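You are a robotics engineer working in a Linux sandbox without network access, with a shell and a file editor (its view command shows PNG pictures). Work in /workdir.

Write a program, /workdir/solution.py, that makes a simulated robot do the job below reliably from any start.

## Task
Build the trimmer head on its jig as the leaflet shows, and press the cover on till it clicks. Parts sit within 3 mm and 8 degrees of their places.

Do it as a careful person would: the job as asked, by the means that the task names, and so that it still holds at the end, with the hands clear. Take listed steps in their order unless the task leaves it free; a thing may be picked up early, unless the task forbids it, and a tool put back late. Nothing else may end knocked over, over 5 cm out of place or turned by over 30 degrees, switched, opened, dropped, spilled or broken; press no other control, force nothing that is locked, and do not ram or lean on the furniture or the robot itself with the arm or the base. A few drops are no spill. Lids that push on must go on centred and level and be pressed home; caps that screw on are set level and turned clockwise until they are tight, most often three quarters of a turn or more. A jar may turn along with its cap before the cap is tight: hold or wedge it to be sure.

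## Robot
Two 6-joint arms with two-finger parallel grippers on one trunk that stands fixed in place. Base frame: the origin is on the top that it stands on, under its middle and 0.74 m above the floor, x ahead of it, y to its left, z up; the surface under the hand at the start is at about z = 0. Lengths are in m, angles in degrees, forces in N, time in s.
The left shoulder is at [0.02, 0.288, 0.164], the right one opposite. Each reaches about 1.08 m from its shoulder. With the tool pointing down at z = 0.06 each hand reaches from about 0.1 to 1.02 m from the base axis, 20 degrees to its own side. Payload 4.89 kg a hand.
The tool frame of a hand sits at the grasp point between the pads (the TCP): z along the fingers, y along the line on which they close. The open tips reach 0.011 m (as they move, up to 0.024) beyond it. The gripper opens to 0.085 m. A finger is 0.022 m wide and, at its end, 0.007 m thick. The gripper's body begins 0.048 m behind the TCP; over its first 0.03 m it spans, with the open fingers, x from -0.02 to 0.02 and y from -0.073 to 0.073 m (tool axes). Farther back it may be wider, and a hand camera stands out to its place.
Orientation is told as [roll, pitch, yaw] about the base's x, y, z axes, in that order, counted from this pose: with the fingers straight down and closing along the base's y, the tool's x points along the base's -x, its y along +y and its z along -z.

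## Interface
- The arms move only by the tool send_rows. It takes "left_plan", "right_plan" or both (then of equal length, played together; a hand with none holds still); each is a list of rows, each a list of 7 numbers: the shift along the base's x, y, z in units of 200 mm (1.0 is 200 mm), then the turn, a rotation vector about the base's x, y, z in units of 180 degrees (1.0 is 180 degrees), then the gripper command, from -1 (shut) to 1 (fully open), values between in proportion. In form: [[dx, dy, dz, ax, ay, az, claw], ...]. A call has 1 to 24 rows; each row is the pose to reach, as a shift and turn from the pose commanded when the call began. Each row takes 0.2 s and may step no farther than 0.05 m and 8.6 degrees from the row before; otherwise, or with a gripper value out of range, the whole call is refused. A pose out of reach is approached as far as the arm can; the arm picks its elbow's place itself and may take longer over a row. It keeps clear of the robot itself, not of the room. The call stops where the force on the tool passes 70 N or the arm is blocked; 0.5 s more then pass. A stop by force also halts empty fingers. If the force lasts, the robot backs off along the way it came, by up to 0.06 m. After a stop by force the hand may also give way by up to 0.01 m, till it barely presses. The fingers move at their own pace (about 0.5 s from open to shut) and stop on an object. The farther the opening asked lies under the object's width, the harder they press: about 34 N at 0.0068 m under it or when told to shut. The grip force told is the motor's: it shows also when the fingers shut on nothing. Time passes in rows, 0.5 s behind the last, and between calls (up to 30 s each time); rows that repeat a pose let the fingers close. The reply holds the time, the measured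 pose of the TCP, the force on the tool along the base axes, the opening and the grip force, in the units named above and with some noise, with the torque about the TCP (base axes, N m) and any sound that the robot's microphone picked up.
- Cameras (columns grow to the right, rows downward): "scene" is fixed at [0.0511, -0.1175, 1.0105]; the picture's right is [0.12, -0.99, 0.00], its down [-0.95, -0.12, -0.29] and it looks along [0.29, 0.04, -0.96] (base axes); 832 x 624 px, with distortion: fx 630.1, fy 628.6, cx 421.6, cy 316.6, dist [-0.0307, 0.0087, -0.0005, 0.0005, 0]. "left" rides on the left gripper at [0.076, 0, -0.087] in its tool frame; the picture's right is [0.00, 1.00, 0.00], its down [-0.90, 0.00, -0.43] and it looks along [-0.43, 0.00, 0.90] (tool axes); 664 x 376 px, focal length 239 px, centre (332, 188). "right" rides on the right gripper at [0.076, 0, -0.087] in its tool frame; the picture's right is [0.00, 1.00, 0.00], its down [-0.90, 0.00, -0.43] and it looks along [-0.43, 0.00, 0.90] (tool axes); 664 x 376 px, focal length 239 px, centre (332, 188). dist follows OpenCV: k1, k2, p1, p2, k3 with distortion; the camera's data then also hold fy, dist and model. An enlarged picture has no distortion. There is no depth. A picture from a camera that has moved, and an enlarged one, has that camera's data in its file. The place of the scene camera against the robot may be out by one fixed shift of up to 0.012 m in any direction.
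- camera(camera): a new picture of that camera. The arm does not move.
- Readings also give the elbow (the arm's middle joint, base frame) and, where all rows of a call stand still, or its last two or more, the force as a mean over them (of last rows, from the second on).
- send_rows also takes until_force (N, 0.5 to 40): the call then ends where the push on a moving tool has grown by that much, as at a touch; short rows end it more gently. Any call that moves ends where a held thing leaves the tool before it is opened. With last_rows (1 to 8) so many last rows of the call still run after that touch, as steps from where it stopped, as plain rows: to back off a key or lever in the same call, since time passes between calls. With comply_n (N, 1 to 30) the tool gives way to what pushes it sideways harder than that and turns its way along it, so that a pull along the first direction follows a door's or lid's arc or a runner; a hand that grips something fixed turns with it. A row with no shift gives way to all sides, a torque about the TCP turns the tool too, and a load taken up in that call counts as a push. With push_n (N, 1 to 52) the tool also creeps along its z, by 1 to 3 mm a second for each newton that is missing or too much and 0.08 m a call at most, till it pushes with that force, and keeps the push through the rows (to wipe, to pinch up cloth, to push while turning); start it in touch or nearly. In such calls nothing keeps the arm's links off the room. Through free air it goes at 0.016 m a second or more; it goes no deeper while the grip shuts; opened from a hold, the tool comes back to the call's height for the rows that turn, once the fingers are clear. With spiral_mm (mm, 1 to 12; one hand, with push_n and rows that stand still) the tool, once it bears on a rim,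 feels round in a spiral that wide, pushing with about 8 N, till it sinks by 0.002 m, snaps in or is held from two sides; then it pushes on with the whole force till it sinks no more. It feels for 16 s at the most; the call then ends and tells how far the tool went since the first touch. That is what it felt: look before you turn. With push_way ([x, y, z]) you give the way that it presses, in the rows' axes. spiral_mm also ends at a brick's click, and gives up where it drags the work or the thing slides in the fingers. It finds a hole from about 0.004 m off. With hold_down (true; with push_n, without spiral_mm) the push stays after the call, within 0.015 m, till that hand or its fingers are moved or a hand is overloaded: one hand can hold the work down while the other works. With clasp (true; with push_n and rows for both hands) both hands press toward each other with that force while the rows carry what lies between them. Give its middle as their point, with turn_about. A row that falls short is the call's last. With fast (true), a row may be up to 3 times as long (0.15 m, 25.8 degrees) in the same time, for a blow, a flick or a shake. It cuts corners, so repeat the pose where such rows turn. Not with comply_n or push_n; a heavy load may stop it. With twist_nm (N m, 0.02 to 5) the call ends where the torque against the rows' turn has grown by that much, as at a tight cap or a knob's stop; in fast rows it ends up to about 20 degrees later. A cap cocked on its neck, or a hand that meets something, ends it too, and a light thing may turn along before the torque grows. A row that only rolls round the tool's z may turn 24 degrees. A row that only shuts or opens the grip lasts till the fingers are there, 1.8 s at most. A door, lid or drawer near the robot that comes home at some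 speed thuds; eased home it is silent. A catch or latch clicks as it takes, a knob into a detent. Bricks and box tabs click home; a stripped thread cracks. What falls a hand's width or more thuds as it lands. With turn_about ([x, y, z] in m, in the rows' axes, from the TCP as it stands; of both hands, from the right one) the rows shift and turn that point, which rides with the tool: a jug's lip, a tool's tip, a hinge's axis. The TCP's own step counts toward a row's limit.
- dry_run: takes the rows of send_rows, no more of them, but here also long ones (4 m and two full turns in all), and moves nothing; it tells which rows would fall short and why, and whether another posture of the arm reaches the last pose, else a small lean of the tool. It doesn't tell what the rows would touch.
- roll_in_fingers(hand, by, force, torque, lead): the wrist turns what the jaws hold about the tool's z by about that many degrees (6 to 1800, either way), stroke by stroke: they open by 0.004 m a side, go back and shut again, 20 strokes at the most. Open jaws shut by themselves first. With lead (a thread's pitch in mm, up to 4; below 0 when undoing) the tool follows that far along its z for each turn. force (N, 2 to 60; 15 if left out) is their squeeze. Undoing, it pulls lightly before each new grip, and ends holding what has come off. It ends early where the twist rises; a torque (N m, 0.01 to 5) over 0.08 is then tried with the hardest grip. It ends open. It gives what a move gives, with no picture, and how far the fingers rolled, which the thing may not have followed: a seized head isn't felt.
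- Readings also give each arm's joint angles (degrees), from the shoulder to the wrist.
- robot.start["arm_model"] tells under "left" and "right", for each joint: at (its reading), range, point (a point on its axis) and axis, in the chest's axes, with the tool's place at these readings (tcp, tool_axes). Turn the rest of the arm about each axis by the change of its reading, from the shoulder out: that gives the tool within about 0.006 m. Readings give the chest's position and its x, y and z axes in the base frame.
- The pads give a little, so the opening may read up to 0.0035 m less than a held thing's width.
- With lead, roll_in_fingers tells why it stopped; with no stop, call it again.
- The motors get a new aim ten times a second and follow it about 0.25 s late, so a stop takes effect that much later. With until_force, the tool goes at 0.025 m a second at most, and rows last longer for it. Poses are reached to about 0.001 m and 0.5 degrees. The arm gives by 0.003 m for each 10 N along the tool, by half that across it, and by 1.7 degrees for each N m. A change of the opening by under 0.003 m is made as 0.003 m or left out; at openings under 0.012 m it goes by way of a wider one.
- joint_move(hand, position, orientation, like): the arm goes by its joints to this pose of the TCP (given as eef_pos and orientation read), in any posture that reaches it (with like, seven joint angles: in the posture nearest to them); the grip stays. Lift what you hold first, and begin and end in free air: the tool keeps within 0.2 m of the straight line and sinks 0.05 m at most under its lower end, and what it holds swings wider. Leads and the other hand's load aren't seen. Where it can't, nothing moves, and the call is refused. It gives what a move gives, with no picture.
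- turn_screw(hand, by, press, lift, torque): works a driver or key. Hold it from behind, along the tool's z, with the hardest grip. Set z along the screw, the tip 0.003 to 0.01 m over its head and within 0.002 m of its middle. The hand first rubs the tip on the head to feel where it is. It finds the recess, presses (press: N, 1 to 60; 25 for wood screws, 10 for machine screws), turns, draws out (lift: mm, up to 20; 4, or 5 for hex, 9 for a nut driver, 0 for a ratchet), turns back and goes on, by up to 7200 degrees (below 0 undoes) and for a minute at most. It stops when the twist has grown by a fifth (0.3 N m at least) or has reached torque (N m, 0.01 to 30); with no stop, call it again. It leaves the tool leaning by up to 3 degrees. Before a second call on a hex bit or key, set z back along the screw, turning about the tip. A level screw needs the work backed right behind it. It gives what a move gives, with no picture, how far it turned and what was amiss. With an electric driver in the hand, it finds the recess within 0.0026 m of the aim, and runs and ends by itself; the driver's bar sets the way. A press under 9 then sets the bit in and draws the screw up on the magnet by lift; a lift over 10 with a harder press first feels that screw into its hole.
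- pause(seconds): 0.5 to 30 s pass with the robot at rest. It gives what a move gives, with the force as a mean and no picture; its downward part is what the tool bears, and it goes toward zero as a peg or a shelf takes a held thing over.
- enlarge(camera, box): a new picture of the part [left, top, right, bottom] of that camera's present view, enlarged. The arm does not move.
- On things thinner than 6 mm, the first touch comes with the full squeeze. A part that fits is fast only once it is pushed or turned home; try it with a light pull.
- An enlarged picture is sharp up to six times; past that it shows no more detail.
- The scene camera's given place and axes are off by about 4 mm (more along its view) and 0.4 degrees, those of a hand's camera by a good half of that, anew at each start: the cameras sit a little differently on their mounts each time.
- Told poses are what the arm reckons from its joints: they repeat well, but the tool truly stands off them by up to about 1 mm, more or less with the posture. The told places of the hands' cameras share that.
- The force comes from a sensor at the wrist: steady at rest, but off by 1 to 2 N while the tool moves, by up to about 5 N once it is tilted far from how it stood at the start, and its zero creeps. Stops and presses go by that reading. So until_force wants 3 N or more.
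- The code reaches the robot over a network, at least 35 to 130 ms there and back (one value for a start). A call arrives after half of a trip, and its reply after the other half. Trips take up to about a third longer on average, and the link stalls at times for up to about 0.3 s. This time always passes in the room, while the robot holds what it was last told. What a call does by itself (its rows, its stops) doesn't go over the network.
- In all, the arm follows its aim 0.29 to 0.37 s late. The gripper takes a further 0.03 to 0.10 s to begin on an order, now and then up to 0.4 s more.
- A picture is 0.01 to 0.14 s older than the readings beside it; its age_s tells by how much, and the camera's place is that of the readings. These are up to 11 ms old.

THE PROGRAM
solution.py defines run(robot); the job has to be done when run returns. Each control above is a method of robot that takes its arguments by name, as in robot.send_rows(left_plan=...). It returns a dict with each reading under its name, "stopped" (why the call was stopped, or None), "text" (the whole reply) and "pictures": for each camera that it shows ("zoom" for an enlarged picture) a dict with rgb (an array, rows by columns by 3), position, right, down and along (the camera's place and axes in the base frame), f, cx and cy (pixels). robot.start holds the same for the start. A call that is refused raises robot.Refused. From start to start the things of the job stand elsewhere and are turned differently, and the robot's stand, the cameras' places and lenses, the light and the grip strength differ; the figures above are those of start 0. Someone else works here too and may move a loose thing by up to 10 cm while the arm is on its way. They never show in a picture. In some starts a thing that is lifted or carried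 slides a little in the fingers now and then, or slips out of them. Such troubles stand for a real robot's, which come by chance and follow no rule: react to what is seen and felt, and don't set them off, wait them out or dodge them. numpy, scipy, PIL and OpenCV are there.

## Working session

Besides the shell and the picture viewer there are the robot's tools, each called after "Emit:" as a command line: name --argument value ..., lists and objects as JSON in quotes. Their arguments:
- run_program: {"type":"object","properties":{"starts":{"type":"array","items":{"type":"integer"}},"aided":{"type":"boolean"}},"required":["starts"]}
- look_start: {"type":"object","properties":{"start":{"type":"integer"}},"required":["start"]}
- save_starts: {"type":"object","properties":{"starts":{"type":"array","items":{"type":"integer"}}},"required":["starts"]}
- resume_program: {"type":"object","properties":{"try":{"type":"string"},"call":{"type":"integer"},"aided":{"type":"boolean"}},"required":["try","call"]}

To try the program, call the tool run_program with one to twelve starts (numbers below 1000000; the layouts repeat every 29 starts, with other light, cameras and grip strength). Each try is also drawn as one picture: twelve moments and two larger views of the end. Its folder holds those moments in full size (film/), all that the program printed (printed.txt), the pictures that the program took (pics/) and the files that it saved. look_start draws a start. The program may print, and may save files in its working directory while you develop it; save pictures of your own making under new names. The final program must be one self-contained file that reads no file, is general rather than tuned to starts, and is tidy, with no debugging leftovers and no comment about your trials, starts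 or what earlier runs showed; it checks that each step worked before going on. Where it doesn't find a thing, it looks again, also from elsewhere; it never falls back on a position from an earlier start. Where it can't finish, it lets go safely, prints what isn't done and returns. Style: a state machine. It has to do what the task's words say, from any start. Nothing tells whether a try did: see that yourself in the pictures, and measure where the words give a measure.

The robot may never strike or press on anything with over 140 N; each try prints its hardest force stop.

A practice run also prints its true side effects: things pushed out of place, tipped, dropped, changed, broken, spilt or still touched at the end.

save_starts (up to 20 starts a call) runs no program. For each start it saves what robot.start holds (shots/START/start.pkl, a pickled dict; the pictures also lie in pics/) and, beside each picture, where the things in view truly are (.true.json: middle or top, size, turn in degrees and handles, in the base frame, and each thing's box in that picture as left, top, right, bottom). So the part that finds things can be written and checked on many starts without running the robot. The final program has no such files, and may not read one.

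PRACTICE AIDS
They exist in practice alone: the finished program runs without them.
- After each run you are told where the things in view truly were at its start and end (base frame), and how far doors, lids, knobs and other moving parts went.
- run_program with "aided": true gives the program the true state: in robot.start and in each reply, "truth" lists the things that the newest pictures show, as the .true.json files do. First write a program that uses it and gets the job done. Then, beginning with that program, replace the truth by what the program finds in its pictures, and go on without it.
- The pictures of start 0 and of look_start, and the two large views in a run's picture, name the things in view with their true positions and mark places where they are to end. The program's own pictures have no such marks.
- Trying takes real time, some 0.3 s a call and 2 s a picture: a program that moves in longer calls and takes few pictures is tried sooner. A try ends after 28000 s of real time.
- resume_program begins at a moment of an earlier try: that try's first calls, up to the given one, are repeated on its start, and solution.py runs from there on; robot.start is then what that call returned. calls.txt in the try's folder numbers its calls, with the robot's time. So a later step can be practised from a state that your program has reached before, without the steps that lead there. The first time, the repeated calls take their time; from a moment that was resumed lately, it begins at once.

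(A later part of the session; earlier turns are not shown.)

```bash
cd /workdir && cat src/00_head.py src/30_vision.py
```

```text
"""Builds the bump-feed trimmer head on its jig and presses the cover on.

The hand cameras find each part by fitting its edge model. A state machine then takes the
parts in the leaflet's order: it looks, grasps, lowers the part till it touches its seat,
lets go and checks the result before it goes on.
"""
from dataclasses import dataclass, replace
from enum import Enum, auto
from functools import cached_property, lru_cache
from itertools import product
from typing import Callable, Optional

import cv2
import numpy as np
from numpy.linalg import inv, norm
from scipy.spatial.transform import Rotation
from scipy.stats import theilslopes


# ---------------------------------------------------------------- vision

@dataclass
class View:
    """A picture and its pinhole camera; blockers are (shape, pose) pairs that may hide edges."""
    rgb: np.ndarray
    camera: np.ndarray
    focal: float
    centre: np.ndarray
    blockers: list
    in_sight: float = 0     # this share of a thing's edges has to be unhidden for a full score

    @property
    def eye(self):
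        return self.camera[:3, 3]

    def local(self, points):
        return (points - self.eye) @ self.camera[:3, :3]

    def project(self, points):
        local = self.local(points)
        return local[..., :2] / np.maximum(local[..., 2:], 1) * self.focal + self.centre

    def ray(self, pixels):
        return (pixels - self.centre) / self.focal @ self.camera[:3, :2].T + self.camera[:3, 2]

    def ground(self, pixels, z):
        """The points at height z that these pixels show."""
        ray = self.ray(pixels)
        return self.eye + ray * (z - self.eye[2]) / ray[..., 2:]

    def shows(self, pixels, margin=2):
        return np.all((pixels > margin) & (pixels < np.array(self.rgb.shape[1::-1]) - 1 - margin), axis=-1)

    def around(self, point, radius, detail):
        """The picture about a point, at no more than so many pixels per mm."""
        scale = self.focal / self.local(point)[2]
        size = np.array(self.rgb.shape[1::-1])
        low = np.clip(self.project(point) - radius * scale - 12, 0, size - 24).astype(int)
        high = np.clip(self.project(point) + radius * scale + 12, low + 24, size).astype(int)
        factor = min(1.0, detail / scale)
        rgb = cv2.resize(self.rgb[low[1]:high[1], low[0]:high[0]], None, fx=factor, fy=factor,
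                         interpolation=cv2.INTER_AREA)
        return replace(self, rgb=rgb, focal=self.focal * factor, centre=(self.centre - low + 0.5) * factor - 0.5)

    @cached_property
    def tensor(self):
        """The colour gradient's energy and its doubled direction, in units of the grain."""
        tone = cv2.GaussianBlur(np.sqrt(self.rgb.astype(np.float32) + 8), (0, 0), 0.8)
        across, down = cv2.Scharr(tone, -1, 1, 0) / 32, cv2.Scharr(tone, -1, 0, 1) / 32
        xx, yy, xy = (across * across).sum(2), (down * down).sum(2), (across * down).sum(2)
        grain = 6 * np.percentile(xx + yy, 35) + 0.004
        return np.dstack([xx + yy, xx - yy, 2 * xy]) / np.float32(grain)

    @cached_property
    def directions(self):
        """The doubled direction of the gradient, of length near 1 on clear edges."""
        energy = self.tensor[..., 0]
        level = 1 + np.maximum(energy, 1.3 * cv2.GaussianBlur(energy, (0, 0), 1.5))
        return cv2.GaussianBlur(self.tensor[..., 1:] / level[..., None], (0, 0), 0.7)


@dataclass
class Fit:
    pose: np.ndarray
    score: float        # the share of the shape's edges that the picture bears out


def outline(view, shape, pose):
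    """The points on the shape's edges that the camera sees, and their normals in the picture."""
    edges = moved(shape.edges, pose)
    points, tangents, radius = edges[:, :3], edges[:, 3:6], edges[:, 6:]
    sight = view.eye - points
    sight -= tangents * np.sum(sight * tangents, axis=1, keepdims=True)
    sine = np.clip(radius / norm(sight, axis=1, keepdims=True), -0.9, 0.9)
    points = points + radius * (np.sqrt(1 - sine ** 2) * unit(np.cross(tangents, sight)) + sine * unit(sight))
    pixels = view.project(points)
    along = view.project(points + 0.1 * tangents) - pixels
    keep = view.shows(pixels) & (norm(along, axis=1) > 0.025 * view.focal / view.local(points)[:, 2])
    for blocker, where in [(shape, pose), *view.blockers]:
        steps = np.geomspace(0.8, 2 * shape.reach, 50) if where is pose else np.geomspace(1, 130, 70)
        start = apply(inv(where), points[keep])
        rays = unit(apply(inv(where), view.eye) - start)
        keep[keep] = ~blocker.inside(start[:, None] + steps[:, None] * rays[:, None]).any(axis=1)
    return points[keep], unit(along[keep]) @ [[0, 1], [-1, 0]]


def doubled(normals):
    return np.c_[normals[:, 0] ** 2 - normals[:, 1] ** 2, 2 * normals[:, 0] * normals[:, 1]]


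def nearest_edges(view, pixels, normals, span):
    """For each pixel: the distance along its normal to the likeliest edge, and that edge's quality."""
    steps = np.arange(-span - 1, span + 1.01, 0.5)
    lines = (pixels[:, None] + steps[:, None] * normals[:, None]).astype(np.float32)
    tensor = cv2.remap(view.tensor, lines[..., 0], lines[..., 1], cv2.INTER_CUBIC, borderMode=cv2.BORDER_REPLICATE)
    facing = np.einsum('nsk,nk->ns', tensor[..., 1:], doubled(normals))
    strength = np.sqrt(np.maximum(tensor[..., 0] + facing, 0))
    left, middle, right = strength[:, :-2], strength[:, 1:-1], strength[:, 2:]
    quality = np.clip(facing / (np.abs(tensor[..., 0]) + 1), 0, 1)[:, 1:-1] ** 2 * (middle >= np.maximum(left, right))
    offset = steps[1:-1] + 0.25 * (left - right) / np.minimum(left - 2 * middle + right, -1e-6)
    merit = quality * np.log(3 + middle) * np.exp(-(steps[1:-1] / span) ** 2)
    best = np.arange(len(pixels)), merit.argmax(axis=1)
    return np.clip(offset[best], -span - 1, span + 1), quality[best]


def support(view, shape, pose):
    """The share of the shape's visible edges that the picture shows just there."""
    points, normals = outline(view, shape, pose)
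    if len(points) < 15:
        return 0.0
    offset, quality = nearest_edges(view, view.project(points), normals, 1.5)
    wanted = view.in_sight and view.in_sight * len(outline(replace(view, blockers=[]), shape, pose)[0])
    return float(np.sum(quality * np.exp(-(offset / 1.1) ** 2)) / max(len(points), wanted))


def refine(view, shape, pose, prior, freedom, axes, spans=(4, 3, 2, 1.5, 1.5)):
    """Draws the shape onto the picture's edges. Freedom says how far, along and about
    the given axes, it is likely to be from the prior pose."""
    stiffness = np.kron(np.eye(2), axes[:3, :3].T) / np.array(freedom, float)[:, None]
    for span in spans:
        points, normals = outline(view, shape, pose)
        if len(points) < 15:
            break
        offset, quality = nearest_edges(view, view.project(points), normals, span)
        local, middle = view.local(points), shape.middle_at(pose)
        slope = np.c_[normals, -np.sum(normals * local[:, :2], axis=1) / local[:, 2]] * view.focal / local[:, 2:]
        slope = slope @ view.camera[:3, :3].T
        slope = np.c_[slope, np.radians(np.cross(points - middle, slope))]
        drift = np.r_[middle - shape.middle_at(prior), rotation_between(prior, pose)]
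        step = np.zeros(6)
        for _ in range(4):
            weight = quality / (1 + ((offset - slope @ step) / (0.4 * span)) ** 2)
            step = np.linalg.solve(slope.T @ (weight[:, None] * slope) + stiffness.T @ stiffness + 1e-3 * np.eye(6),
                                   slope.T @ (weight * offset) - stiffness.T @ stiffness @ drift)
        pose = shift(*step[:3]) @ about(middle, turn(*step[3:])) @ pose
    return Fit(pose, support(view, shape, pose))


def slide(view, shape, pose, span, level):
    """Slides the shape over the picture to where it matches best; it keeps its height
    if level is set, else its distance from the camera."""
    points, normals = outline(view, shape, pose)
    if len(points) < 15:
        return Fit(pose, -1.0)
    middle = shape.middle_at(pose)
    depth = view.local(middle)[2]
    far = int(span * view.focal / depth) + 1
    field = np.pad(view.directions, ((far, far), (far, far), (0, 0)))
    total = np.zeros((2 * far + 1, 2 * far + 1), np.float32)
    for (u, v), wanted in zip(np.rint(view.project(points)).astype(int), doubled(normals).astype(np.float32)):
        total += cv2.transform(field[v:v + 2 * far + 1, u:u + 2 * far + 1], wanted[None])
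    _, best, _, spot = cv2.minMaxLoc(total)
    pixel = view.project(middle) + spot - far
    goal = view.ground(pixel, middle[2]) if level else view.eye + view.ray(pixel) * depth
    return Fit(shift(*goal - middle) @ pose, best / (len(points) + 10))


def locate(view, shape, guesses, span, freedom, axes=LEVEL, level=True):
    """The best fit of the shape within about span mm of one of the guessed poses."""
    middle = np.mean([shape.middle_at(guess) for guess in guesses], axis=0)
    if view.local(middle)[2] < 30 or not view.shows(view.project(middle), -20):
        return Fit(guesses[0], 0.0)
    fine = view.around(middle, shape.reach + span + 10, shape.detail)
    coarse = view.around(middle, shape.reach + span + 10, min(shape.detail, 50 / shape.reach))

    def best_of(pairs, span, count):
        rough = sorted([(slide(coarse, shape, pose, span, level), prior) for pose, prior in pairs],
                       key=lambda pair: -pair[0].score)
        fits = []
        for fit, prior in rough[:count]:
            pose = refine(coarse, shape, fit.pose, prior, freedom, axes, (3, 2, 1.5)).pose
            fits.append((refine(fine, shape, pose, prior, freedom, axes), prior))
        return max(fits, key=lambda pair: pair[0].score)

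    best, prior = best_of(zip(guesses, guesses), span, max(6, len(guesses) // 10))
    nudges = [turn(*8 * sign * axes[:3, axis]) for axis in (0, 1) if freedom[3 + axis] >= 5 for sign in (1, -1)]
    for _ in range(3 if nudges else 0):
        rival, _ = best_of([(about(shape.middle_at(best.pose), nudge) @ best.pose, prior) for nudge in nudges], 5, 2)
        if rival.score < best.score + 0.02:
            break
        best = rival
    return best
```

```bash
cd /workdir && cat src/70_builder.py
```

```text
# ---------------------------------------------------------------- state machine

VIEWPOINTS = [(335, 190, 520), (440, 230, 480), (230, 260, 430), (330, 400, 450)]   # of the left camera
PARKING = (380, 400, 330)                                                           # of the left TCP
TRAVEL_FLOOR = 50       # no loose part stands taller
MOST_SETBACKS = 10      # for one part
MOST_PRESS = 60


class State(Enum):
    RISE = auto()
    SEARCH = auto()
    INSPECT = auto()
    GRASP = auto()
    SET_DOWN = auto()
    INSERT = auto()
    PRESS = auto()
    RELEASE = auto()
    CHECK = auto()
    RECOVER = auto()
    FINISH = auto()
    END = auto()


class Builder:
    """Each state is a method that returns the next state, or raises a Setback."""

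    def __init__(self, robot):
        self.robot = robot
        self.arms = [Arm(robot, "left"), Arm(robot, "right")]
        self.bench = Bench()
        self.setbacks = dict.fromkeys([*self.bench.parts, None], 0)
        self.blocked = []       # tool poses to which the fingers did not get down
        self.clicked = False

    @property
    def part(self):
        """The part whose turn it is."""
        return next((part for part in self.bench.parts if not part.seated), None)

    def run(self):
        state = State.RISE
        while state is not State.END:
            if self.setbacks[self.part] >= MOST_SETBACKS:
                state = State.FINISH
            try:
                state = getattr(self, state.name.lower())()
            except (Setback, self.robot.Refused) as setback:
                print(f"{state.name.lower()}: {setback}")
                self.setbacks[self.part] += 1
                state = State.RECOVER

    # ------------------------------------------------------------ moving and seeing

    def obstacles(self, arm):
        return self.bench.obstacles(arm.load.part if arm.load else None)

    def hover(self, arm, pose, hull=None):
        """The pose, lifted till the hand and its load are clear of all that may be there."""
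        obstacles = self.obstacles(arm) + [plane(TRAVEL_FLOOR)]
        return clear_of(obstacles, pose, arm.hull() if hull is None else hull, 15 if arm.load else 10)

    def route(self, arm, goal):
        """Up, across at the lowest height that is clear, and down to the goal. A wide turn goes
        by way of the hand's rest, since the other way round leads past the wrist's stop."""
        corners = [arm.aim, goal]
        if abs(yaw(goal) - yaw(arm.aim)) > 170:
            corners.insert(1, placed(DOWN, between(arm.aim, goal, 0.5)[:3, 3]))
        hull, height = arm.hull(), 0
        for start, end in zip(corners, corners[1:]):
            for pose in [start, *way(start, end, 10, 5)]:
                clear = self.hover(arm, raised(pose, height), hull)
                if clear[2, 3] > pose[2, 3]:
                    height = max(height, clear[2, 3])
        return [raised(corner, height) for corner in corners] + [goal]

    def travel(self, arm, goal):
        for corner in self.route(arm, goal)[:-1]:
            if not close(corner, arm.aim, 3, 2) and not close(corner, goal, 3, 2):
                arm.move(corner)
        arm.move(goal, settle=2)

    def park(self, arm):
        goal = placed(DOWN, np.multiply(PARKING, [1, arm.sign, 1]))
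        if distance(arm.aim, goal) > 5:
            self.travel(arm, goal)

    def look_down_on(self, point):
        """Brings the empty hand to where its camera has a close view of this point."""
        arm = self.arm
        self.travel(arm, self.hover(arm, placed(DOWN, arm.roomy(point) + 85 * UP), gripper_points(OPEN)))
        arm.calibrate()

    def adopt(self, part, pose):
        """Takes a fitted pose for the part's own, in the usual one of its like turns."""
        if part.kind.small and pose[2, 2] < 0:
            pose = pose @ about(part.shape.middle, turn(x=180))
        if part.kind is JIG and pose[0, 0] < 0:
            pose = pose @ turn(z=180)
        part.pose = pose

    def identify(self, arm, part, point, span):
        """The best fit of the part within the span of a point, however it may lie."""
        bench, kind = self.bench, part.kind
        view = replace(arm.look(point, part.shape.reach + span, bench.blockers(part, point)), in_sight=0.75)
        fits = [bench.find(view, part, point, span, kind.rests, kind.freedom)]
        propped = bench.floors(part, point, span + 10).max() > BOARD_TOP + 2
        if part.fallen and (propped or not kind.small) and fits[0].score < kind.sure + 0.12:
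            askew = [bench.find(view, part, point, span, kind.tumbles, TILTED)]
            askew += [] if part.pose is None else [locate(view, part.shape, [part.pose], 6, TILTED)]
            fits += [Fit(fit.pose, fit.score - (0.06 if kind.small else 0.02)) for fit in askew]
        return max(fits, key=lambda fit: fit.score)

    def track(self, part, pose, freedom, span=6):
        """Fits the part close to a pose that it is thought to have; tells whether it is there."""
        middle = part.shape.middle_at(pose)
        view = self.arm.look(middle, part.shape.reach + span, self.bench.blockers(part, middle))
        spins = range(0, 360, 60) if part.kind is SPRING else [0]
        fit = locate(view, part.shape, [pose @ turn(z=spin) for spin in spins], span, freedom)
        if fit.score >= 0.8 * part.kind.sure:
            self.adopt(part, fit.pose)
        return fit.score >= 0.8 * part.kind.sure

    def sees_seated(self, part):
        return self.track(part, part.seat, (10, 10, 1, 3, 3, 30)) and part.on_seat

    def sight_load(self):
        """Measures how the held part sits in the fingers now. The distance of a small part is hard
        to tell, so till it has missed its seat it is taken to have slid straight down, if at all."""
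        arm, load = self.arm, self.arm.load
        shape = load.part.shape
        guesses = [arm.pose @ shift(z=sag) @ load.taken for sag in np.arange(-3, 12.1, 0.5)]
        middle = shape.middle_at(guesses[len(guesses) // 3])
        view = arm.look(middle, shape.reach + 10)
        near = view.around(middle, shape.reach + 16, shape.detail)
        sunk = max(guesses, key=lambda guess: support(near, shape, guess))
        straight = refine(near, shape, sunk, sunk, (0.05, 0.3, 2, 0.3, 0.3, 1), arm.pose, (2, 1.5, 1.5))
        free = locate(view, shape, guesses[::6], 6, (1.5, 0.5, 1.5, 1.5, 6, 5), arm.pose, level=False)
        doubt = 0.17 if load.part.kind.small and not load.misses else 0
        fit = free if free.score > straight.score + doubt else straight
        if fit.score >= 0.7 * load.part.kind.sure:
            load.pose, load.part.pose = inv(arm.pose) @ fit.pose, fit.pose

    def seating_pose(self):
        """The tool pose that puts the held part on its seat, with the hand turned least."""
        part, held = self.part, self.arm.load.pose
        seat = part.seat
        seat = placed(swing(seat[:3, 2], UP) @ seat, seat[:3, 3])
        poses = [seat @ turn(z=spin) @ inv(held) for spin in range(0, 360, 3 if part.kind.round else 180)]
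        return min(poses, key=lambda pose: angle(pose, DOWN))

    def let_go(self):
        arm = self.arm
        part, arm.load = arm.load.part, None
        arm.set_fingers(arm.width + 10)
        lowest = apply(arm.aim, arm.hull())[:, 2].min()
        arm.move(shift(z=part.points[:, 2].max() + 12 - lowest) @ arm.aim)

    def seek(self, part, overviews):
        """Looks closely at the likeliest spots for the part, and then about where it was last seen."""
        count, span = 6 if part.kind.small else 3, 12 + 0.35 * part.shape.radius
        spots = [(merit, arm, point, span) for arm, overview in overviews.items()
                 for merit, point in overview.spots(part, self.bench, count)]
        spots.sort(key=lambda spot: -spot[0])
        if part.last_seen is not None:
            points = self.bench.jig.middle, part.last_seen * [1, 1, 0] + 20 * UP
            spots += [(0, arm, point, 50) for point in points for arm in overviews]
        best = Fit(LEVEL, 0.0)
        for _, arm, point, span in spots:
            if best.score < part.kind.sure + 0.1:
                best = max(best, self.identify(arm, part, point, span), key=lambda fit: fit.score)
        if best.score >= part.kind.sure:
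            self.adopt(part, best.pose)

    def scan(self, arms):
        """Finds the missing things that these cameras can see from where they are."""
        bench, overviews = self.bench, {arm: Overview(arm.look_wide()) for arm in arms}
        if bench.jig.pose is None:
            self.seek(bench.jig, overviews)
        if bench.jig.pose is None:
            return
        if bench.leaflet is UNSEEN:
            edge = np.array([point for overview in overviews.values() for point in overview.paper_edge(bench.jig)])
            if len(edge):
                slope, foot = theilslopes(edge[:, 0], edge[:, 1], method="joint")[:2]
                bench.leaflet = leaning_sheet(foot, slope)
        for part in sorted(bench.parts, key=lambda part: (part.kind.small, part.kind is EYELET)):
            if part.pose is None:
                self.seek(part, overviews)

    def tick_off(self):
        print(f"the {self.part.name} is in place")
        self.part.seated = True
        return self.next_part()

    def next_part(self):
        if self.part is None:
            return State.FINISH
        return State.SEARCH if self.part.pose is None else State.INSPECT

    # ------------------------------------------------------------ states

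    def rise(self):
        """Lifts both hands over the leaflet."""
        for arm in self.arms:
            arm.move(raised(arm.aim, 350))
        return State.SEARCH

    def search(self):
        """Looks over the bench from above, from one viewpoint after another."""
        for x, y, z in VIEWPOINTS:
            arms = []
            for arm in sorted(self.arms, key=lambda arm: arm is not self.arm):
                orientation = turn(y=11) @ DOWN
                goal = placed(orientation, [x, arm.sign * y, z] - apply(orientation, arm.mount[:3, 3]))
                if arm.reaches([goal]):
                    self.travel(arm, goal)
                    arm.calibrate()
                    arms.append(arm)
            self.scan(arms)
            if self.part.pose is not None and self.bench.leaflet is not UNSEEN:
                break
        if self.part.pose is None:
            self.setbacks[self.part] += 2
            missing = self.bench.jig if self.bench.jig.pose is None else self.part
            raise Setback(f"the {missing.name} is nowhere to be seen")
        return State.INSPECT

    def inspect(self):
        """Takes a close look at the part with the hand on its side."""
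        part = self.part
        near, far = sorted(self.arms, key=lambda arm: -arm.sign * part.middle[1])
        if self.setbacks[part] % 4 == 3 and abs(part.middle[1]) < 150:
            near, far = far, near
        self.arm = near
        self.park(far)
        self.look_down_on(part.middle)
        if distance(part.pose, part.seat) < 30 and (part.kind is not COVER or self.clicked) and self.sees_seated(part):
            return self.tick_off()
        fit = self.identify(near, part, part.middle, 16)
        if fit.score < part.kind.sure:
            part.lose()
            raise Setback(f"the {part.name} is not where it was")
        self.adopt(part, fit.pose)
        return State.GRASP

    def grasp(self):
        """Takes the part by the best grip in reach, making sure on the way down that it is still there."""
        part, arm = self.part, self.arm
        options = [grip for grip in grips(arm, part, self.bench.obstacles(part))
                   if not any(close(grip.tool, tool, 3, 10) for tool in self.blocked)]
        grip = next((grip for grip in options[:80] if arm.reaches(self.route(arm, grip.tool))), None)
        if grip is None:
            raise Setback(f"the {part.name} is out of reach")
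        start = part.middle
        lowest = apply(grip.tool, gripper_points(grip.width))[:, 2].min()
        arm.set_fingers(grip.opening)
        self.travel(arm, self.hover(arm, shift(z=part.points[:, 2].max() + 12 - lowest) @ grip.tool))
        if not self.track(part, part.pose, part.kind.freedom) or norm(part.middle - start) > 5:
            raise Setback(f"the {part.name} has been moved")
        tool = placed(grip.tool, grip.tool[:3, 3] + part.middle - start)
        start = part.middle
        arm.move(raised(tool, arm.aim[2, 3]))
        if not arm.feel(tool) and distance(arm.pose, tool) > 2.5:
            self.blocked.append(tool)
            raise Setback(f"the fingers met something on their way down to the {part.name}")
        if not self.track(part, part.pose, part.kind.freedom) or norm(part.middle - start) > 3:
            raise Setback(f"the {part.name} is not between the fingers")
        held = inv(arm.pose) @ part.pose
        arm.set_fingers(SHUT)
        width = arm.width
        if not grip.holds(part, width):
            arm.set_fingers(grip.opening)
            raise Setback(f"the fingers shut to {width:.0f} mm on the {part.name}")
        held = shift(y=-part.shape.middle_at(held)[1]) @ held
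        arm.load = Load(part, held, held, width, fits=grip.purpose is Purpose.FIT,
                        upright=grip.purpose is Purpose.STAND_UP or lean(part.pose) < TOPPLED)
        return State.INSERT if arm.load.fits else State.SET_DOWN

    def set_down(self):
        """Puts the held part on a free spot, to be taken anew from there."""
        arm = self.arm
        options = parking_poses(arm, self.bench)
        goal = next((goal for goal in options[:30] if arm.reaches(self.route(arm, goal))), None)
        if goal is None:
            raise Setback("there is no free spot in reach")
        self.travel(arm, shift(z=15) @ goal)
        arm.feel(shift(z=-4) @ goal)
        self.let_go()
        self.setbacks[self.part] += 1
        return State.INSPECT

    def insert(self):
        """Lowers the part onto its seat and tells from the height of the touch whether it went in."""
        part, arm = self.part, self.arm
        self.travel(arm, self.hover(arm, self.seating_pose()))
        self.sight_load()
        self.track(part.base, part.base.pose, (1, 1, 0.3, 0.3, 0.3, 1), 3)
        goal = self.seating_pose()
        arm.move(raised(goal, arm.aim[2, 3]))
        touched = not arm.feel(shift(z=-6) @ goal)
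        short = part.pose[2, 3] - part.seat[2, 3]
        if not touched or short > (4 if part.kind in (SPRING, COVER) else 2.5):
            arm.load.misses += 1
            raise Setback(f"the {part.name} stopped {short:.1f} mm from its seat")
        return State.PRESS if part.kind is COVER else State.RELEASE

    def press(self):
        """Pushes the cover down, a little harder each time, till it clicks."""
        arm, load = self.arm, self.arm.load
        start, rest = arm.aim, arm.force[2]
        while not load.clicked and arm.force[2] - rest < MOST_PRESS and distance(arm.aim, start) < 35:
            if not arm.follow(way(arm.aim, shift(z=-2) @ arm.aim, 1.5)):
                break
        self.clicked = load.clicked
        arm.follow(way(arm.aim, placed(start, [*start[:2, 3], arm.pose[2, 3]]), 4))
        if not load.clicked:
            load.misses += 1
            raise Setback("the cover did not click")
        return State.RELEASE

    def release(self):
        """Opens the fingers and draws the hand up."""
        self.let_go()
        return State.CHECK

    def check(self):
        """Makes sure from above that the part sits where it should."""
        part = self.part
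        self.look_down_on(part.middle)
        if not self.sees_seated(part):
            raise Setback(f"the {part.name} is not on its seat")
        return self.tick_off()

    def recover(self):
        """Backs off upward and takes the step up again."""
        arm, load = self.arm, self.arm.load
        if load and load.clicked and load.part.kind is COVER:
            return State.RELEASE
        arm.move(self.hover(arm, arm.aim))
        if load:
            return State.INSERT if load.fits and load.misses < 2 else State.SET_DOWN
        return self.next_part()

    def finish(self):
        """Lets go of anything held, clears the hands away and says what is not done."""
        steps = [self.set_down] if self.arm.load else []
        for step in steps + [lambda arm=arm: self.park(arm) for arm in self.arms]:
            try:
                step()
            except (Setback, self.robot.Refused) as setback:
                print(f"finish: {setback}")
        missing = [part.name for part in self.bench.parts if not part.seated]
        print(f"not done: {', '.join(missing)}" if missing else "the head is built and its cover has clicked")
        return State.END


def run(robot):
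    Builder(robot).run()
```

```bash
cd /workdir && cat src/50_arm.py src/60_grips.py; cat tools/fits.py; cat tools/dbg.py
```

```text
# ---------------------------------------------------------------- arm

OPEN, SHUT = 85.0, 0.0
TOUCH = 6
PAD_BULGE = 1.6     # by this much the two pads hide the sides of what they hold
ARM_ROOM = 260      # nearer than this to the axis of its foot, the wrist may meet its own arm
WRIST = (0, 0, -240)


class Setback(Exception):
    """A step has not worked."""


@dataclass
class Load:
    part: Part
    taken: np.ndarray   # its pose in the tool frame when the fingers shut
    pose: np.ndarray    # the same, as last seen
    width: float
    fits: bool          # whether it is held so that it can go on its seat
    upright: bool       # whether it is to be set down upright, or else on its side
    misses: int = 0     # how often it has missed its seat
    clicked: bool = False


def camera_pose(picture):
    axes = np.column_stack([picture["right"], picture["down"], picture["along"]])
    return placed(turn(*Rotation.from_matrix(axes).as_rotvec(degrees=True)), 1000 * np.array(picture["position"]))


class Arm:
    """One arm with its gripper and its camera."""

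    def __init__(self, robot, side):
        self.robot, self.side = robot, side
        self.sign = 1 if side == "left" else -1
        self.load = None
        self.opening = OPEN
        self.read(robot.start)
        self.aim = self.pose                # the pose last commanded
        self.lens = robot.camera(camera=side)["pictures"][side]
        self.mount = inv(self.pose) @ camera_pose(self.lens)
        self.calibration = 0.55             # the score that a new calibration has to beat
        foot = robot.start["arm_model"][side]["point"][0]
        self.foot = 1000 * (robot.start["chest position"] + np.dot(foot, robot.start["chest axes"]))

    def read(self, reply):
        about_x, about_y, about_z = reply[f"{self.side}_orientation"]
        position = 1000 * np.array(reply[f"{self.side}_eef_pos"])
        self.pose = placed(turn(z=about_z) @ turn(y=about_y) @ turn(x=about_x) @ DOWN, position)
        self.width = 1000 * reply[f"{self.side}_width"]
        self.force = np.array(reply[f"{self.side}_contact_force"])

    def plan(self, poses):
        claw = float(np.clip(2 * self.opening / OPEN - 1, -1, 1))
        rows = [np.r_[(pose - self.aim)[:3, 3] / 200, rotation_between(self.aim, pose) / 180, claw] for pose in poses]
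        return {f"{self.side}_plan": [row.tolist() for row in rows]}

    def send(self, poses, **options):
        reply = self.robot.send_rows(**self.plan(poses), **options)
        self.read(reply)
        self.aim = self.pose if reply["stopped"] else poses[-1]
        if load := self.load:
            load.part.pose = self.pose @ load.pose
            load.clicked |= "snap" in reply["text"] or "click" in reply["text"]
            if "left the tool" in str(reply["stopped"]) or self.width < load.width - min(6, 0.4 * load.width):
                self.load = None
                load.part.fallen = True
                load.part.lose()
                self.set_fingers(load.width + 10)
                raise Setback(f"the {load.part.name} slipped out of the fingers")
        return reply

    def follow(self, poses, **options):
        """Plays the poses; tells whether nothing stopped the arm."""
        return not any(self.send(poses[at:at + 22], **options)["stopped"] for at in range(0, len(poses), 22))

    def move(self, goal, settle=0):
        """Moves straight through free air."""
        for _ in range(2):
            if not self.follow(way(self.aim, goal, 30 if self.load else 45) + [goal] * settle):
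                raise Setback(f"the {self.side} arm was stopped")
            if close(self.pose, goal, 2, 1.5):
                self.aim = between(goal, self.pose, 0.3)
                return
            self.aim = self.pose
        raise Setback(f"the {self.side} arm fell short")

    def feel(self, goal):
        """Moves slowly and stops at a touch; tells whether it got there untouched."""
        return self.follow(way(self.aim, goal, 4), until_force=TOUCH)

    def set_fingers(self, opening):
        if opening != self.opening:
            self.opening = opening
            self.send([self.aim] * 2)

    def reaches(self, poses):
        return "fall short" not in self.robot.dry_run(**self.plan(poses))["text"]

    def roomy(self, point):
        """The nearest point that is far enough from the arm's foot."""
        outward = (point - self.foot) * [1, 1, 0]
        return point + unit(outward) * max(0, ARM_ROOM - norm(outward))

    def cramp(self, point):
        return norm(self.roomy(point) - point)

    def awkwardness(self, tool):
        """A cost for turning the hand away from its rest, and for cramping the wrist."""
        return (yaw(tool) / 90) ** 2 + (self.cramp(apply(tool, WRIST)) / 15) ** 2

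    def hull(self):
        """Points on the gripper and on what it holds, in the tool frame."""
        points = gripper_points(np.clip(self.width, SHUT, OPEN))
        return np.vstack([points, apply(self.load.pose, self.load.part.shape.edges[:, :3])]) if self.load else points

    def picture(self, box, blockers=()):
        picture = self.robot.enlarge(camera=self.side, box=[int(edge) for edge in box])["pictures"]["zoom"]
        centre = np.array([picture["cx"], picture["cy"]]) - 0.5
        fingers = finger_shape(self.width - PAD_BULGE)
        return View(picture["rgb"], self.pose @ self.mount, picture["f"], centre, [(fingers, self.pose), *blockers])

    def look(self, point, radius, blockers=()):
        """An enlarged picture of what lies within the radius of this point."""
        local = apply(inv(self.pose @ self.mount), point)
        size, scale = np.array(self.lens["rgb"].shape[1::-1]), self.lens["f"] / max(local[2], 30)
        half = np.clip(radius * scale, size[1] / 12, size[1] / 2)
        middle = np.clip(local[:2] * scale + [self.lens["cx"], self.lens["cy"]], half, size - half)
        return self.picture([*middle - half, *middle + half], blockers)

    def look_wide(self):
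        """The part of the picture that the fingers leave free."""
        height, width = self.lens["rgb"].shape[:2]
        return self.picture([0.205 * width, 0, 0.795 * width, 0.59 * height])

    def calibrate(self):
        """Opens the hand and finds where the camera truly sits from where it sees the fingers."""
        self.set_fingers(OPEN)
        if self.calibration > 0.85:
            return
        view = replace(self.look(apply(self.pose, [0, 0, -8]), 38), blockers=[])
        guesses = [self.pose @ shift(z=z) for z in (-5, -2.5, 0, 2.5, 5)]
        fit = locate(view, finger_shape(self.width), guesses, 9, (3, 3, 3, 0.25, 0.25, 0.25), self.pose, level=False)
        if fit.score > self.calibration:
            self.calibration, self.mount = fit.score, inv(fit.pose) @ view.camera


# ---------------------------------------------------------------- grips

SLANTS = (0, 15, -15, 30, -30)      # of the tool, about the line on which the fingers close
PAD_HALF_WIDTH = 11
TOPPLED = 50                        # a part that leans more than this has to be stood up first
DETOUR = 12                         # the cost of a grip that only moves a toppled part
JAMMED = 60                         # a grip that costs this much would catch on something else


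class Purpose(Enum):
    FIT = auto()
    MOVE = auto()
    STAND_UP = auto()


@dataclass
class Grip:
    tool: np.ndarray
    width: float
    purpose: Purpose
    cost: float
    opening: float = OPEN

    def holds(self, part, width):
        """Whether fingers that have shut to this width hold the part as meant, or by its flange to turn it."""
        by_flange = self.purpose is not Purpose.FIT and part.kind.girth and abs(width - 2 * part.shape.radius) < 3
        return by_flange or (7 if self.purpose is Purpose.MOVE else self.width - 3) < width < self.width + 3


def grip_with_tips_at(tips, width, purpose, cost):
    return Grip(tips @ shift(z=-fingertip(width)), width, purpose, cost)


def upright_grips(part):
    """Grips along the part's axis to fit it, or from a little aslant to move it."""
    kind, frame = part.kind, part.frame
    if lean(frame) < 2.5:
        frame = placed(swing(frame[:3, 2], UP) @ frame, part.middle)
    spins = range(0, 360, 15) if kind.round else (90, 270)
    for spin, (rank, depth), slant in product(spins, enumerate(kind.depths), SLANTS):
        tips = frame @ turn(z=spin) @ shift(z=depth + abs(slant) / 10 - part.shape.height / 2) @ turn(y=slant) @ DOWN
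        cost = rank + 20 * max(0, abs(tips[2, 1]) - 0.25) + (6 + abs(slant) / 30 if slant else 0)
        yield grip_with_tips_at(tips, kind.width, Purpose.MOVE if slant else Purpose.FIT, cost)


def turning_grips(part):
    """Grips across a toppled part that stand it up, or else lay it on its side where it can be stood up."""
    axis, upside_down = part.pose[:3, 2], lean(part.pose) > 135
    across = unit(np.cross(UP, axis))
    if not part.kind.round:
        across = part.pose[:3, np.argmax(np.abs(across @ part.pose[:3, :2]))]
    width, height, depth = part.kind.girth or (part.extent(across), part.shape.height / 2, 1.5)
    spins = range(0, 360, 30) if lean(part.pose) > 165 else (90, -90)
    for spin, slant in product(spins, (55, -35) if upside_down or part.kind.small else (55, -35, 0)):
        orientation = turn(z=heading(across) + spin) @ turn(y=slant) @ DOWN
        tips = placed(orientation, apply(part.pose, height * UP)) @ shift(z=depth)
        tips = raised(tips, part.points[:, 2].min() + 1.5 + PAD_HALF_WIDTH * np.sin(np.radians(abs(slant))))
        stands_up = part.kind.small or not upside_down and tips[:3, 2] @ axis < -0.45
        cost = 0.5 * (slant < 0) + (0 if stands_up or upside_down else DETOUR)
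        yield grip_with_tips_at(tips, width, Purpose.STAND_UP if stands_up else Purpose.MOVE, cost)


def clearing_grips(part):
    """Grips any way round that fetch a small part from a tight spot; it may turn as the fingers shut."""
    for spin, slant, aside in product(range(0, 360, 15), SLANTS, (0, 6, -6)):
        tips = placed(turn(z=spin) @ turn(y=slant) @ DOWN, part.middle - 3 * UP) @ shift(x=aside)
        width = part.extent(tips[:3, 1])
        yield grip_with_tips_at(tips, width, Purpose.MOVE, 5 + width / 5 + abs(aside) / 4 + abs(slant) / 30)


def grips(arm, part, obstacles):
    """The ways to take the part, each with the opening that suits it, the best first."""
    found = list(upright_grips(part) if lean(part.pose) < TOPPLED else turning_grips(part))
    found += clearing_grips(part) if part.kind.small else []
    for grip in found:
        options = []
        for tightness, spare in enumerate((20, 13, 8)):
            opening = min(OPEN, grip.width + spare)
            swept = apply(grip.tool, swept_points(grip.width, opening))
            options.append((crowding(obstacles, swept) + 0.6 * tightness, opening))
        cost, grip.opening = min(options)
        grip.cost += cost + arm.awkwardness(grip.tool)
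    return sorted((grip for grip in found if grip.cost < JAMMED), key=lambda grip: grip.cost)


def parking_poses(arm, bench):
    """Tool poses that set the held part down on a free, flat spot, the best first."""
    part, held = arm.load.part, arm.load.pose
    obstacles, gripper = bench.obstacles(part), gripper_points(min(OPEN, arm.width + 12))
    if arm.load.upright:
        axis = min((held[:3, 2], -held[:3, 2]), key=lambda direction: direction[2])
        orientation = swing(DOWN[:3, :3] @ axis, UP) @ DOWN
    else:
        axis = DOWN[:3, :3] @ held[:3, 2]
        orientation = swing(axis, unit(axis * [1, 1, 0])) @ DOWN
    found = []
    for x, y in product(range(200, 440, 30), range(-30, 360, 30)):
        spot, room = np.array([x, arm.sign * y, 0]), part.shape.reach + 22
        floors = bench.floors(part, spot, room)
        flat = len(floors) == 1 and floors[0] < BOARD_TOP + 2
        free = all(prism.aside(spot) > room for prism in obstacles if prism.top > floors[0] + 1)
        if not flat or not free or arm.cramp(spot):
            continue
        for spin in (0, 40, -40, 80, -80):
            tool = turn(z=spin) @ orientation
            lowest = apply(tool @ held, part.shape.edges[:, :3])[:, 2].min()
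            tool = shift(*(spot - part.shape.middle_at(tool @ held)) * [1, 1, 0] + (floors[0] - lowest) * UP) @ tool
            cost = crowding(obstacles, apply(tool, gripper)) + arm.awkwardness(tool) + norm(spot - part.middle) / 150
            found.append((cost, tool))
    found = sorted(found, key=lambda pair: pair[0])[:60]
    if not arm.load.upright:
        found = [(cost + min([JAMMED] + [grip.cost for grip in grips(arm, replace(part, pose=tool @ held), obstacles)
                                         if grip.purpose is Purpose.STAND_UP]), tool) for cost, tool in found]
    return [tool for _, tool in sorted(found, key=lambda pair: pair[0])]


exec(open('/workdir/tools/core.py').read())
import pickle
KINDS=dict(jig=JIG,housing=HOUSING,eyelet=EYELET,spring=SPRING,spool=SPOOL,knob=KNOB,cover=COVER)
def fits(run): return pickle.load(open(glob.glob(f'/workdir/runs/{run}')[0]+'/fits.pkl','rb'))
def shape_of(f): return KINDS[f['name']].shape if f['name'] in KINDS else finger_shape(f['width'])
def fview(f): return View(cv2.imdecode(f['img'],1),f['camera'],f['focal'],f['centre'],[(KINDS[n].shape if n in KINDS else finger_shape(n),p) for n,p in f['blockers']])
def show(run,ids,size=400,rad=None,pose='pose'):
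    F=fits(run)
    return [draw(fview(F[i]),shape_of(F[i]),F[i]['pose'] if pose=='pose' else F[i]['guesses'][0],f"{run[-4:]} #{i} {F[i]['who']} {F[i]['score']:.2f}",size,rad) for i in ids]
if __name__=='__main__' and len(sys.argv)>2 and sys.argv[0].endswith('fits.py'):
    ims=[]
    for a in sys.argv[1:]:
        if '_' in a: run=a
        else: ims+=show(run,[int(a.rstrip('g'))],pose='guess' if a.endswith('g') else 'pose')
    montage(ims,min(4,len(ims)),401,'/workdir/scratch/m2.png')


# ---- dev wrapper (never part of the final file)
import pickle as _pk, time as _tm, builtins as _bi, traceback as _tb
_LOG=open('log.txt','w'); _FITS=[]; _CLK=[0]; _TRUTH=[None]
np.set_printoptions(precision=1,suppress=True,linewidth=250)
def _log(*a): _bi.print(f'{_CLK[0]:6.1f}',*a,file=_LOG,flush=True)
def print(*a):
    _log('##',*a)
    if 'in place' not in a[0]: _bi.print(f'{_CLK[0]:.0f}',*a)
def _ps(T): return f"{T[:3,3]} rv{rotation_between(LEVEL,T)}"
def _ts(T): return f"{T[:3,3]} rv{rotation_between(DOWN,T)}"
_NAMES={id(k.shape):n for n,k in dict(jig=JIG,housing=HOUSING,eyelet=EYELET,spring=SPRING,spool=SPOOL,knob=KNOB,cover=COVER).items()}
_locate=locate
def locate(view,shape,guesses,span,freedom,axes=LEVEL,level=True):
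    f=_locate(view,shape,guesses,span,freedom,axes,level); n=_NAMES.get(id(shape),'fingers'); who=sys._getframe(1).f_code.co_name
    _log(f'   fit#{len(_FITS)} {who} {n} {f.score:.2f} mid{shape.middle_at(f.pose)} lean {lean(f.pose):.1f} yaw {heading(f.pose[:3,0]):.1f} d{shape.middle_at(f.pose)-shape.middle_at(guesses[0])}')
    _FITS.append(dict(t=_CLK[0],who=who,name=n,img=cv2.imencode('.png',view.rgb)[1],camera=view.camera,focal=view.focal,centre=view.centre,
        blockers=[(_NAMES.get(id(s),round(2*float(np.abs(s.edges[:,1]).min()),2)),p) for s,p in view.blockers],guesses=np.array(guesses),span=span,freedom=freedom,axes=axes,level=level,pose=f.pose,score=f.score,width=2*float(np.abs(shape.edges[:,1]).min())))
    return f
import sys
_send=Arm.send
def _send2(self,poses,**o):
    rb=self.robot; orig=rb.send_rows; box={}
    class P:
        def __getattr__(s,k): return getattr(rb,k)
        def send_rows(s,**k): r=box['r']=orig(**k); _CLK[0]=r['clock']; return r
    self.robot=P()
    try: return _send(self,poses,**o)
    finally:
        self.robot=rb; r=box.get('r')
        if r: _log(f"   {self.side[0]} n{len(poses)} {o or ''} at {_ts(self.pose)} err{self.pose[:3,3]-poses[-1][:3,3]} w {self.width:.1f} F{self.force}",r['stopped'] or '',[x for x in r['text'].split('\n') if x and not x.startswith(('left','right','chest','clock','stopped','truth'))] or '')
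Arm.send=_send2
_reach=Arm.reaches
def _reach2(self,poses):
    ok=_reach(self,poses)
    if not ok: _log('   unreachable',_ts(poses[-1]),self.robot.dry_run(**self.plan(poses))['text'][:200])
    return ok
Arm.reaches=_reach2
for _s in State:
    if _s is State.END: continue
    def _w(f,n):
        def g(self):
            if _CLK[0]>900 and n!='FINISH': _bi.print('DEV CAP'); return State.FINISH
            _log(n,self.part.name if self.part else '',self.arm.side,f'cpu {_tm.process_time():.0f}'); return f(self)
        return g
    setattr(Builder,_s.name.lower(),_w(getattr(Builder,_s.name.lower()),_s.name))
_sl=Builder.sight_load
def _sl2(self):
    _sl(self); l=self.arm.load; S=l.part.shape
    _log('   load',l.part.name,'taken',S.middle_at(l.taken),'slid',S.middle_at(l.pose)-S.middle_at(l.taken),'turned',rotation_between(l.taken,l.pose))
Builder.sight_load=_sl2
_grips=grips
def grips(a,p,o):
    g=_grips(a,p,o); _log('   grips',[(round(float(x.cost),1),x.purpose.name,x.opening,_ts(x.tool)) for x in g[:2]]); return g
_run=run
def run(robot):
    try: _run(robot)
    except Exception: _log(_tb.format_exc()); raise
    finally: _pk.dump(_FITS,open('fits.pkl','wb'))
_ls=leaning_sheet
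def leaning_sheet(foot,slope):
    print(f'leaflet {foot:.0f} {slope:.2f}'); return _ls(foot,slope)
```

```bash
cd /workdir && ls runs | tail -12 && sed -n 1,208p src/20_shapes.py | grep -n "def \|class " && sed -n '/^class Shape/,/^def /p' src/20_shapes.py && sed -n '/^def eyelet_shape/,/^def spring/p' src/20_shapes.py && grep -n "find eyelet" runs/021*start10/log.txt | head -40
```

```text
019_start165
019_start169
019_start173
020_start173
021_start10
021_start17
021_start20
021_start22
021_start27
021_start28
021_start4
021_start6
5:def bar(start, end, step, radius=0.0):
12:def ring(radius, z, step, centre=(0, 0), span=(0, 360)):
19:def flanks(radius, low, high, step, centre=(0, 0)):
23:def moved(edges, pose):
27:def mirrored(pieces, axes):
36:def folded(points):
42:def tubes(*sections):
44:    def inside(points):
52:class Shape:
61:    def middle(self):
65:    def reach(self):
68:    def middle_at(self, pose):
72:def jig_shape():
78:    def inside(points):
85:def housing_shape():
98:    def inside(points):
106:def eyelet_shape():
112:    def inside(points):
120:def spring_shape():
127:    def inside(points):
135:def spool_shape():
143:def knob_shape():
150:def cover_shape():
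158:def fingertip(opening):
163:def finger_shape(opening):
171:    def inside(points):
183:def grid(low, high, step):
188:def gripper_points(opening):
203:def swept_points(width, opening):
class Shape:
    """A thing's edges and its inside, which lies a hair within those edges."""
    edges: np.ndarray
    inside: Callable
    radius: float
    height: float
    detail: float       # pixels per mm at which its edges are best seen

    @property
    def middle(self):
        return np.array([0, 0, self.height / 2])

    @property
    def reach(self):
        return np.hypot(self.radius, self.height / 2)

    def middle_at(self, pose):
        return apply(pose, self.middle)


def jig_shape():
def eyelet_shape():
    corner = [bar((5, 0, 11), (5, 10, 11), 1.2), bar((5, 10, 0), (5, 10, 11), 1.5), bar((3, 10, 11), (5, 10, 11), 1),
              bar((3, 5.8, 11), (3, 10, 11), 1), bar((0, 5.8, 11), (3, 5.8, 11), 1), bar((0, 7, 9.7), (2, 7, 9.7), 2),
              bar((2, 10, 0), (2, 10, 9.7), 2), bar((2, 7, 9.7), (2, 10, 9.7), 2), bar((2, 7, 0), (2, 7, 9.7), 4.5),
              moved(ring(3.1, 5.4, 1, span=(0, 90)), turn(y=90))]

    def inside(points):
        x, y, z, _ = folded(points)
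        z = np.abs(z - 11)
        ramp = np.maximum(z - 9.7, 0) * 0.85
        return (x < 4.8) & (y < 9.8) & (z < 10.8) & ((x > 2.2 + ramp) | (y < 6.8 - ramp))
    return Shape(moved(mirrored(corner, [0, 1, 2]), shift(z=11)), inside, 11, 22, 6)


def spring_shape():
22:   6.1    fit#14 find eyelet 0.76 mid[245.5  89.   11. ] lean 3.1 yaw 153.1 d[-0.5  0.9  0. ]
23:   6.1    fit#15 find eyelet 0.70 mid[247.2  90.9  20.9] lean 3.4 yaw 152.9 d[-0.5  0.8 -0.2]
24:   6.1    fit#16 find eyelet 0.79 mid[448.2 243.   21.2] lean 0.3 yaw 65.4 d[-1.1 -1.1  0.1]
79:  68.8    fit#27 find eyelet 0.80 mid[246.3  88.6  11.6] lean 0.1 yaw 153.3 d[ 0.8 -0.4  0.6]
80:  68.8    fit#28 find eyelet 0.45 mid[242.7  89.   20.8] lean 1.5 yaw 153.5 d[ 1.7 -0.  -0.4]
99:  92.1    fit#31 find eyelet 0.38 mid[242.8 117.6   5.5] lean 90.3 yaw 171.3 d[-0.4  0.5 -5.5]
100:  92.1    fit#32 find eyelet 0.44 mid[244.4 119.1  15.7] lean 91.2 yaw -162.6 d[-0.7  0.6 -5.5]
101:  92.1    fit#33 find eyelet 0.27 mid[247.5 107.7   5.4] lean 92.9 yaw 168.7 d[  0.9 -10.3  -5.6]
102:  92.1    fit#34 find eyelet 0.26 mid[249.  101.9  15.6] lean 92.9 yaw 171.7 d[ 0.6 -9.9 -5.6]
103:  92.1    fit#35 find eyelet 0.32 mid[484.9  53.6   5.4] lean 90.5 yaw -169.4 d[ 0.6 -9.4 -5.6]
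104:  92.1    fit#36 find eyelet 0.30 mid[484.5  55.5  15.6] lean 83.9 yaw -23.1 d[  3.2 -10.1  -5.6]
105:  92.1    fit#37 find eyelet 0.35 mid[480.   25.5  21.2] lean 2.1 yaw -0.3 d[16.   2.1 -0. ]
106:  92.1    fit#38 find eyelet 0.47 mid[479.   17.   17.6] lean 70.2 yaw 2.1 d[15.7 -7.4 -6.5]
107:  92.1    fit#39 find eyelet 0.27 mid[487.4 -55.6   5.3] lean 88.2 yaw 152.3 d[ 1.   7.9 -5.7]
108:  92.1    fit#40 find eyelet 0.25 mid[484.2 -58.1  15.5] lean 88.2 yaw 161.5 d[ 0.8  8.  -5.7]
109:  92.1    fit#41 find eyelet 0.29 mid[484.9  -2.2   5.3] lean 88.8 yaw 153.3 d[ 2.   2.8 -5.7]
110:  92.1    fit#42 find eyelet 0.26 mid[480.3  12.2  20.3] lean 89.4 yaw -0.3 d[ 0.4 13.2 -0.9]
111:  92.1    fit#43 find eyelet 0.26 mid[480.4 -35.5  20.2] lean 89.8 yaw -0.0 d[ 16.3 -11.8  -1. ]
112:  92.1    fit#44 find eyelet 0.41 mid[478.5 -13.1  26.3] lean 22.2 yaw 174.6 d[15.3  9.3  2.2]
113:  92.1    fit#45 find eyelet 0.41 mid[ 107.8 -391.8   11. ] lean 0.8 yaw 33.4 d[-5.1 -1.8  0. ]
114:  92.1    fit#46 find eyelet 0.30 mid[296.5  -2.7  20.2] lean 92.5 yaw 91.1 d[ 13.6 -13.7  -1. ]
115:  92.1    fit#47 find eyelet 0.28 mid[297.4  -6.4  35.7] lean 92.9 yaw -177.4 d[12.4 -9.3 -5.6]
116:  92.1    fit#48 find eyelet 0.30 mid[272.4  -3.   22.9] lean 34.1 yaw 109.7 d[-10.8 -12.8  -1.3]
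117:  92.1    fit#49 find eyelet 0.26 mid[274.2  -8.6  33.1] lean 73.0 yaw 109.9 d[-11.1 -10.3 -11.2]
118:  92.1    fit#50 find eyelet 0.33 mid[483.3  15.4  10. ] lean 92.6 yaw 0.6 d[-6.5 -9.2 -1. ]
119:  92.1    fit#51 find eyelet 0.31 mid[480.3  18.7  20.2] lean 91.8 yaw 0.3 d[-6.3 -9.3 -1. ]
120:  92.1    fit#52 find eyelet 0.26 mid[486.1 -12.5  10.1] lean 88.2 yaw -0.8 d[-0.3  3.9 -0.9]
121:  92.1    fit#53 find eyelet 0.28 mid[483.1 -15.9  20.2] lean 88.5 yaw -0.7 d[-0.3  4.  -1. ]
122:  92.1    fit#54 find eyelet 0.29 mid[273.5  -6.7  21.2] lean 1.9 yaw 110.1 d[-8.3 11.4 -0. ]
123:  92.1    fit#55 find eyelet 0.28 mid[277.4 -14.9  35.6] lean 90.3 yaw -84.9 d[-6.6 10.1 -5.7]
124:  92.1    fit#56 find eyelet 0.29 mid[272.4  -7.1  30.9] lean 66.6 yaw 73.1 d[-9.7 12.1  6.7]
125:  92.1    fit#57 find eyelet 0.35 mid[273.2  -9.4  38.3] lean 70.5 yaw 64.9 d[-11.1  16.6  -6. ]
126:  92.1    fit#58 find eyelet 0.28 mid[417.6   0.9  36.2] lean 90.7 yaw 110.3 d[43.  -1.9 -1. ]
127:  92.1    fit#59 find eyelet 0.41 mid[379.6  -1.6  52.4] lean 89.9 yaw 99.8 d[  6.3 -10.7  -1. ]
128:  92.1    fit#60 find eyelet 0.50 mid[426.1 -47.6  34.4] lean 62.8 yaw 73.7 d[ 51.7 -51.5  -5.7]
129:  92.1    fit#61 find eyelet 0.24 mid[332.5  27.9  55.5] lean 36.4 yaw 165.1 d[-40.5  17.7  -0.9]
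130:  92.1    fit#62 find eyelet 0.39 mid[423.2 -11.6  37.2] lean 2.7 yaw 152.9 d[48.6 -7.8  0. ]
131:  92.1    fit#63 find eyelet 0.43 mid[326.8 -61.1  47.8] lean 92.2 yaw 152.5 d[-46.5 -51.   -5.6]
132:  92.1    fit#64 find eyelet 0.13 mid[421.   25.9  35.7] lean 69.9 yaw -177.8 d[46.6 30.8 -4.4]
133:  92.1    fit#65 find eyelet 0.54 mid[326.  -59.3  50.4] lean 75.7 yaw -80.6 d[-47.1 -48.1  -5.9]
```

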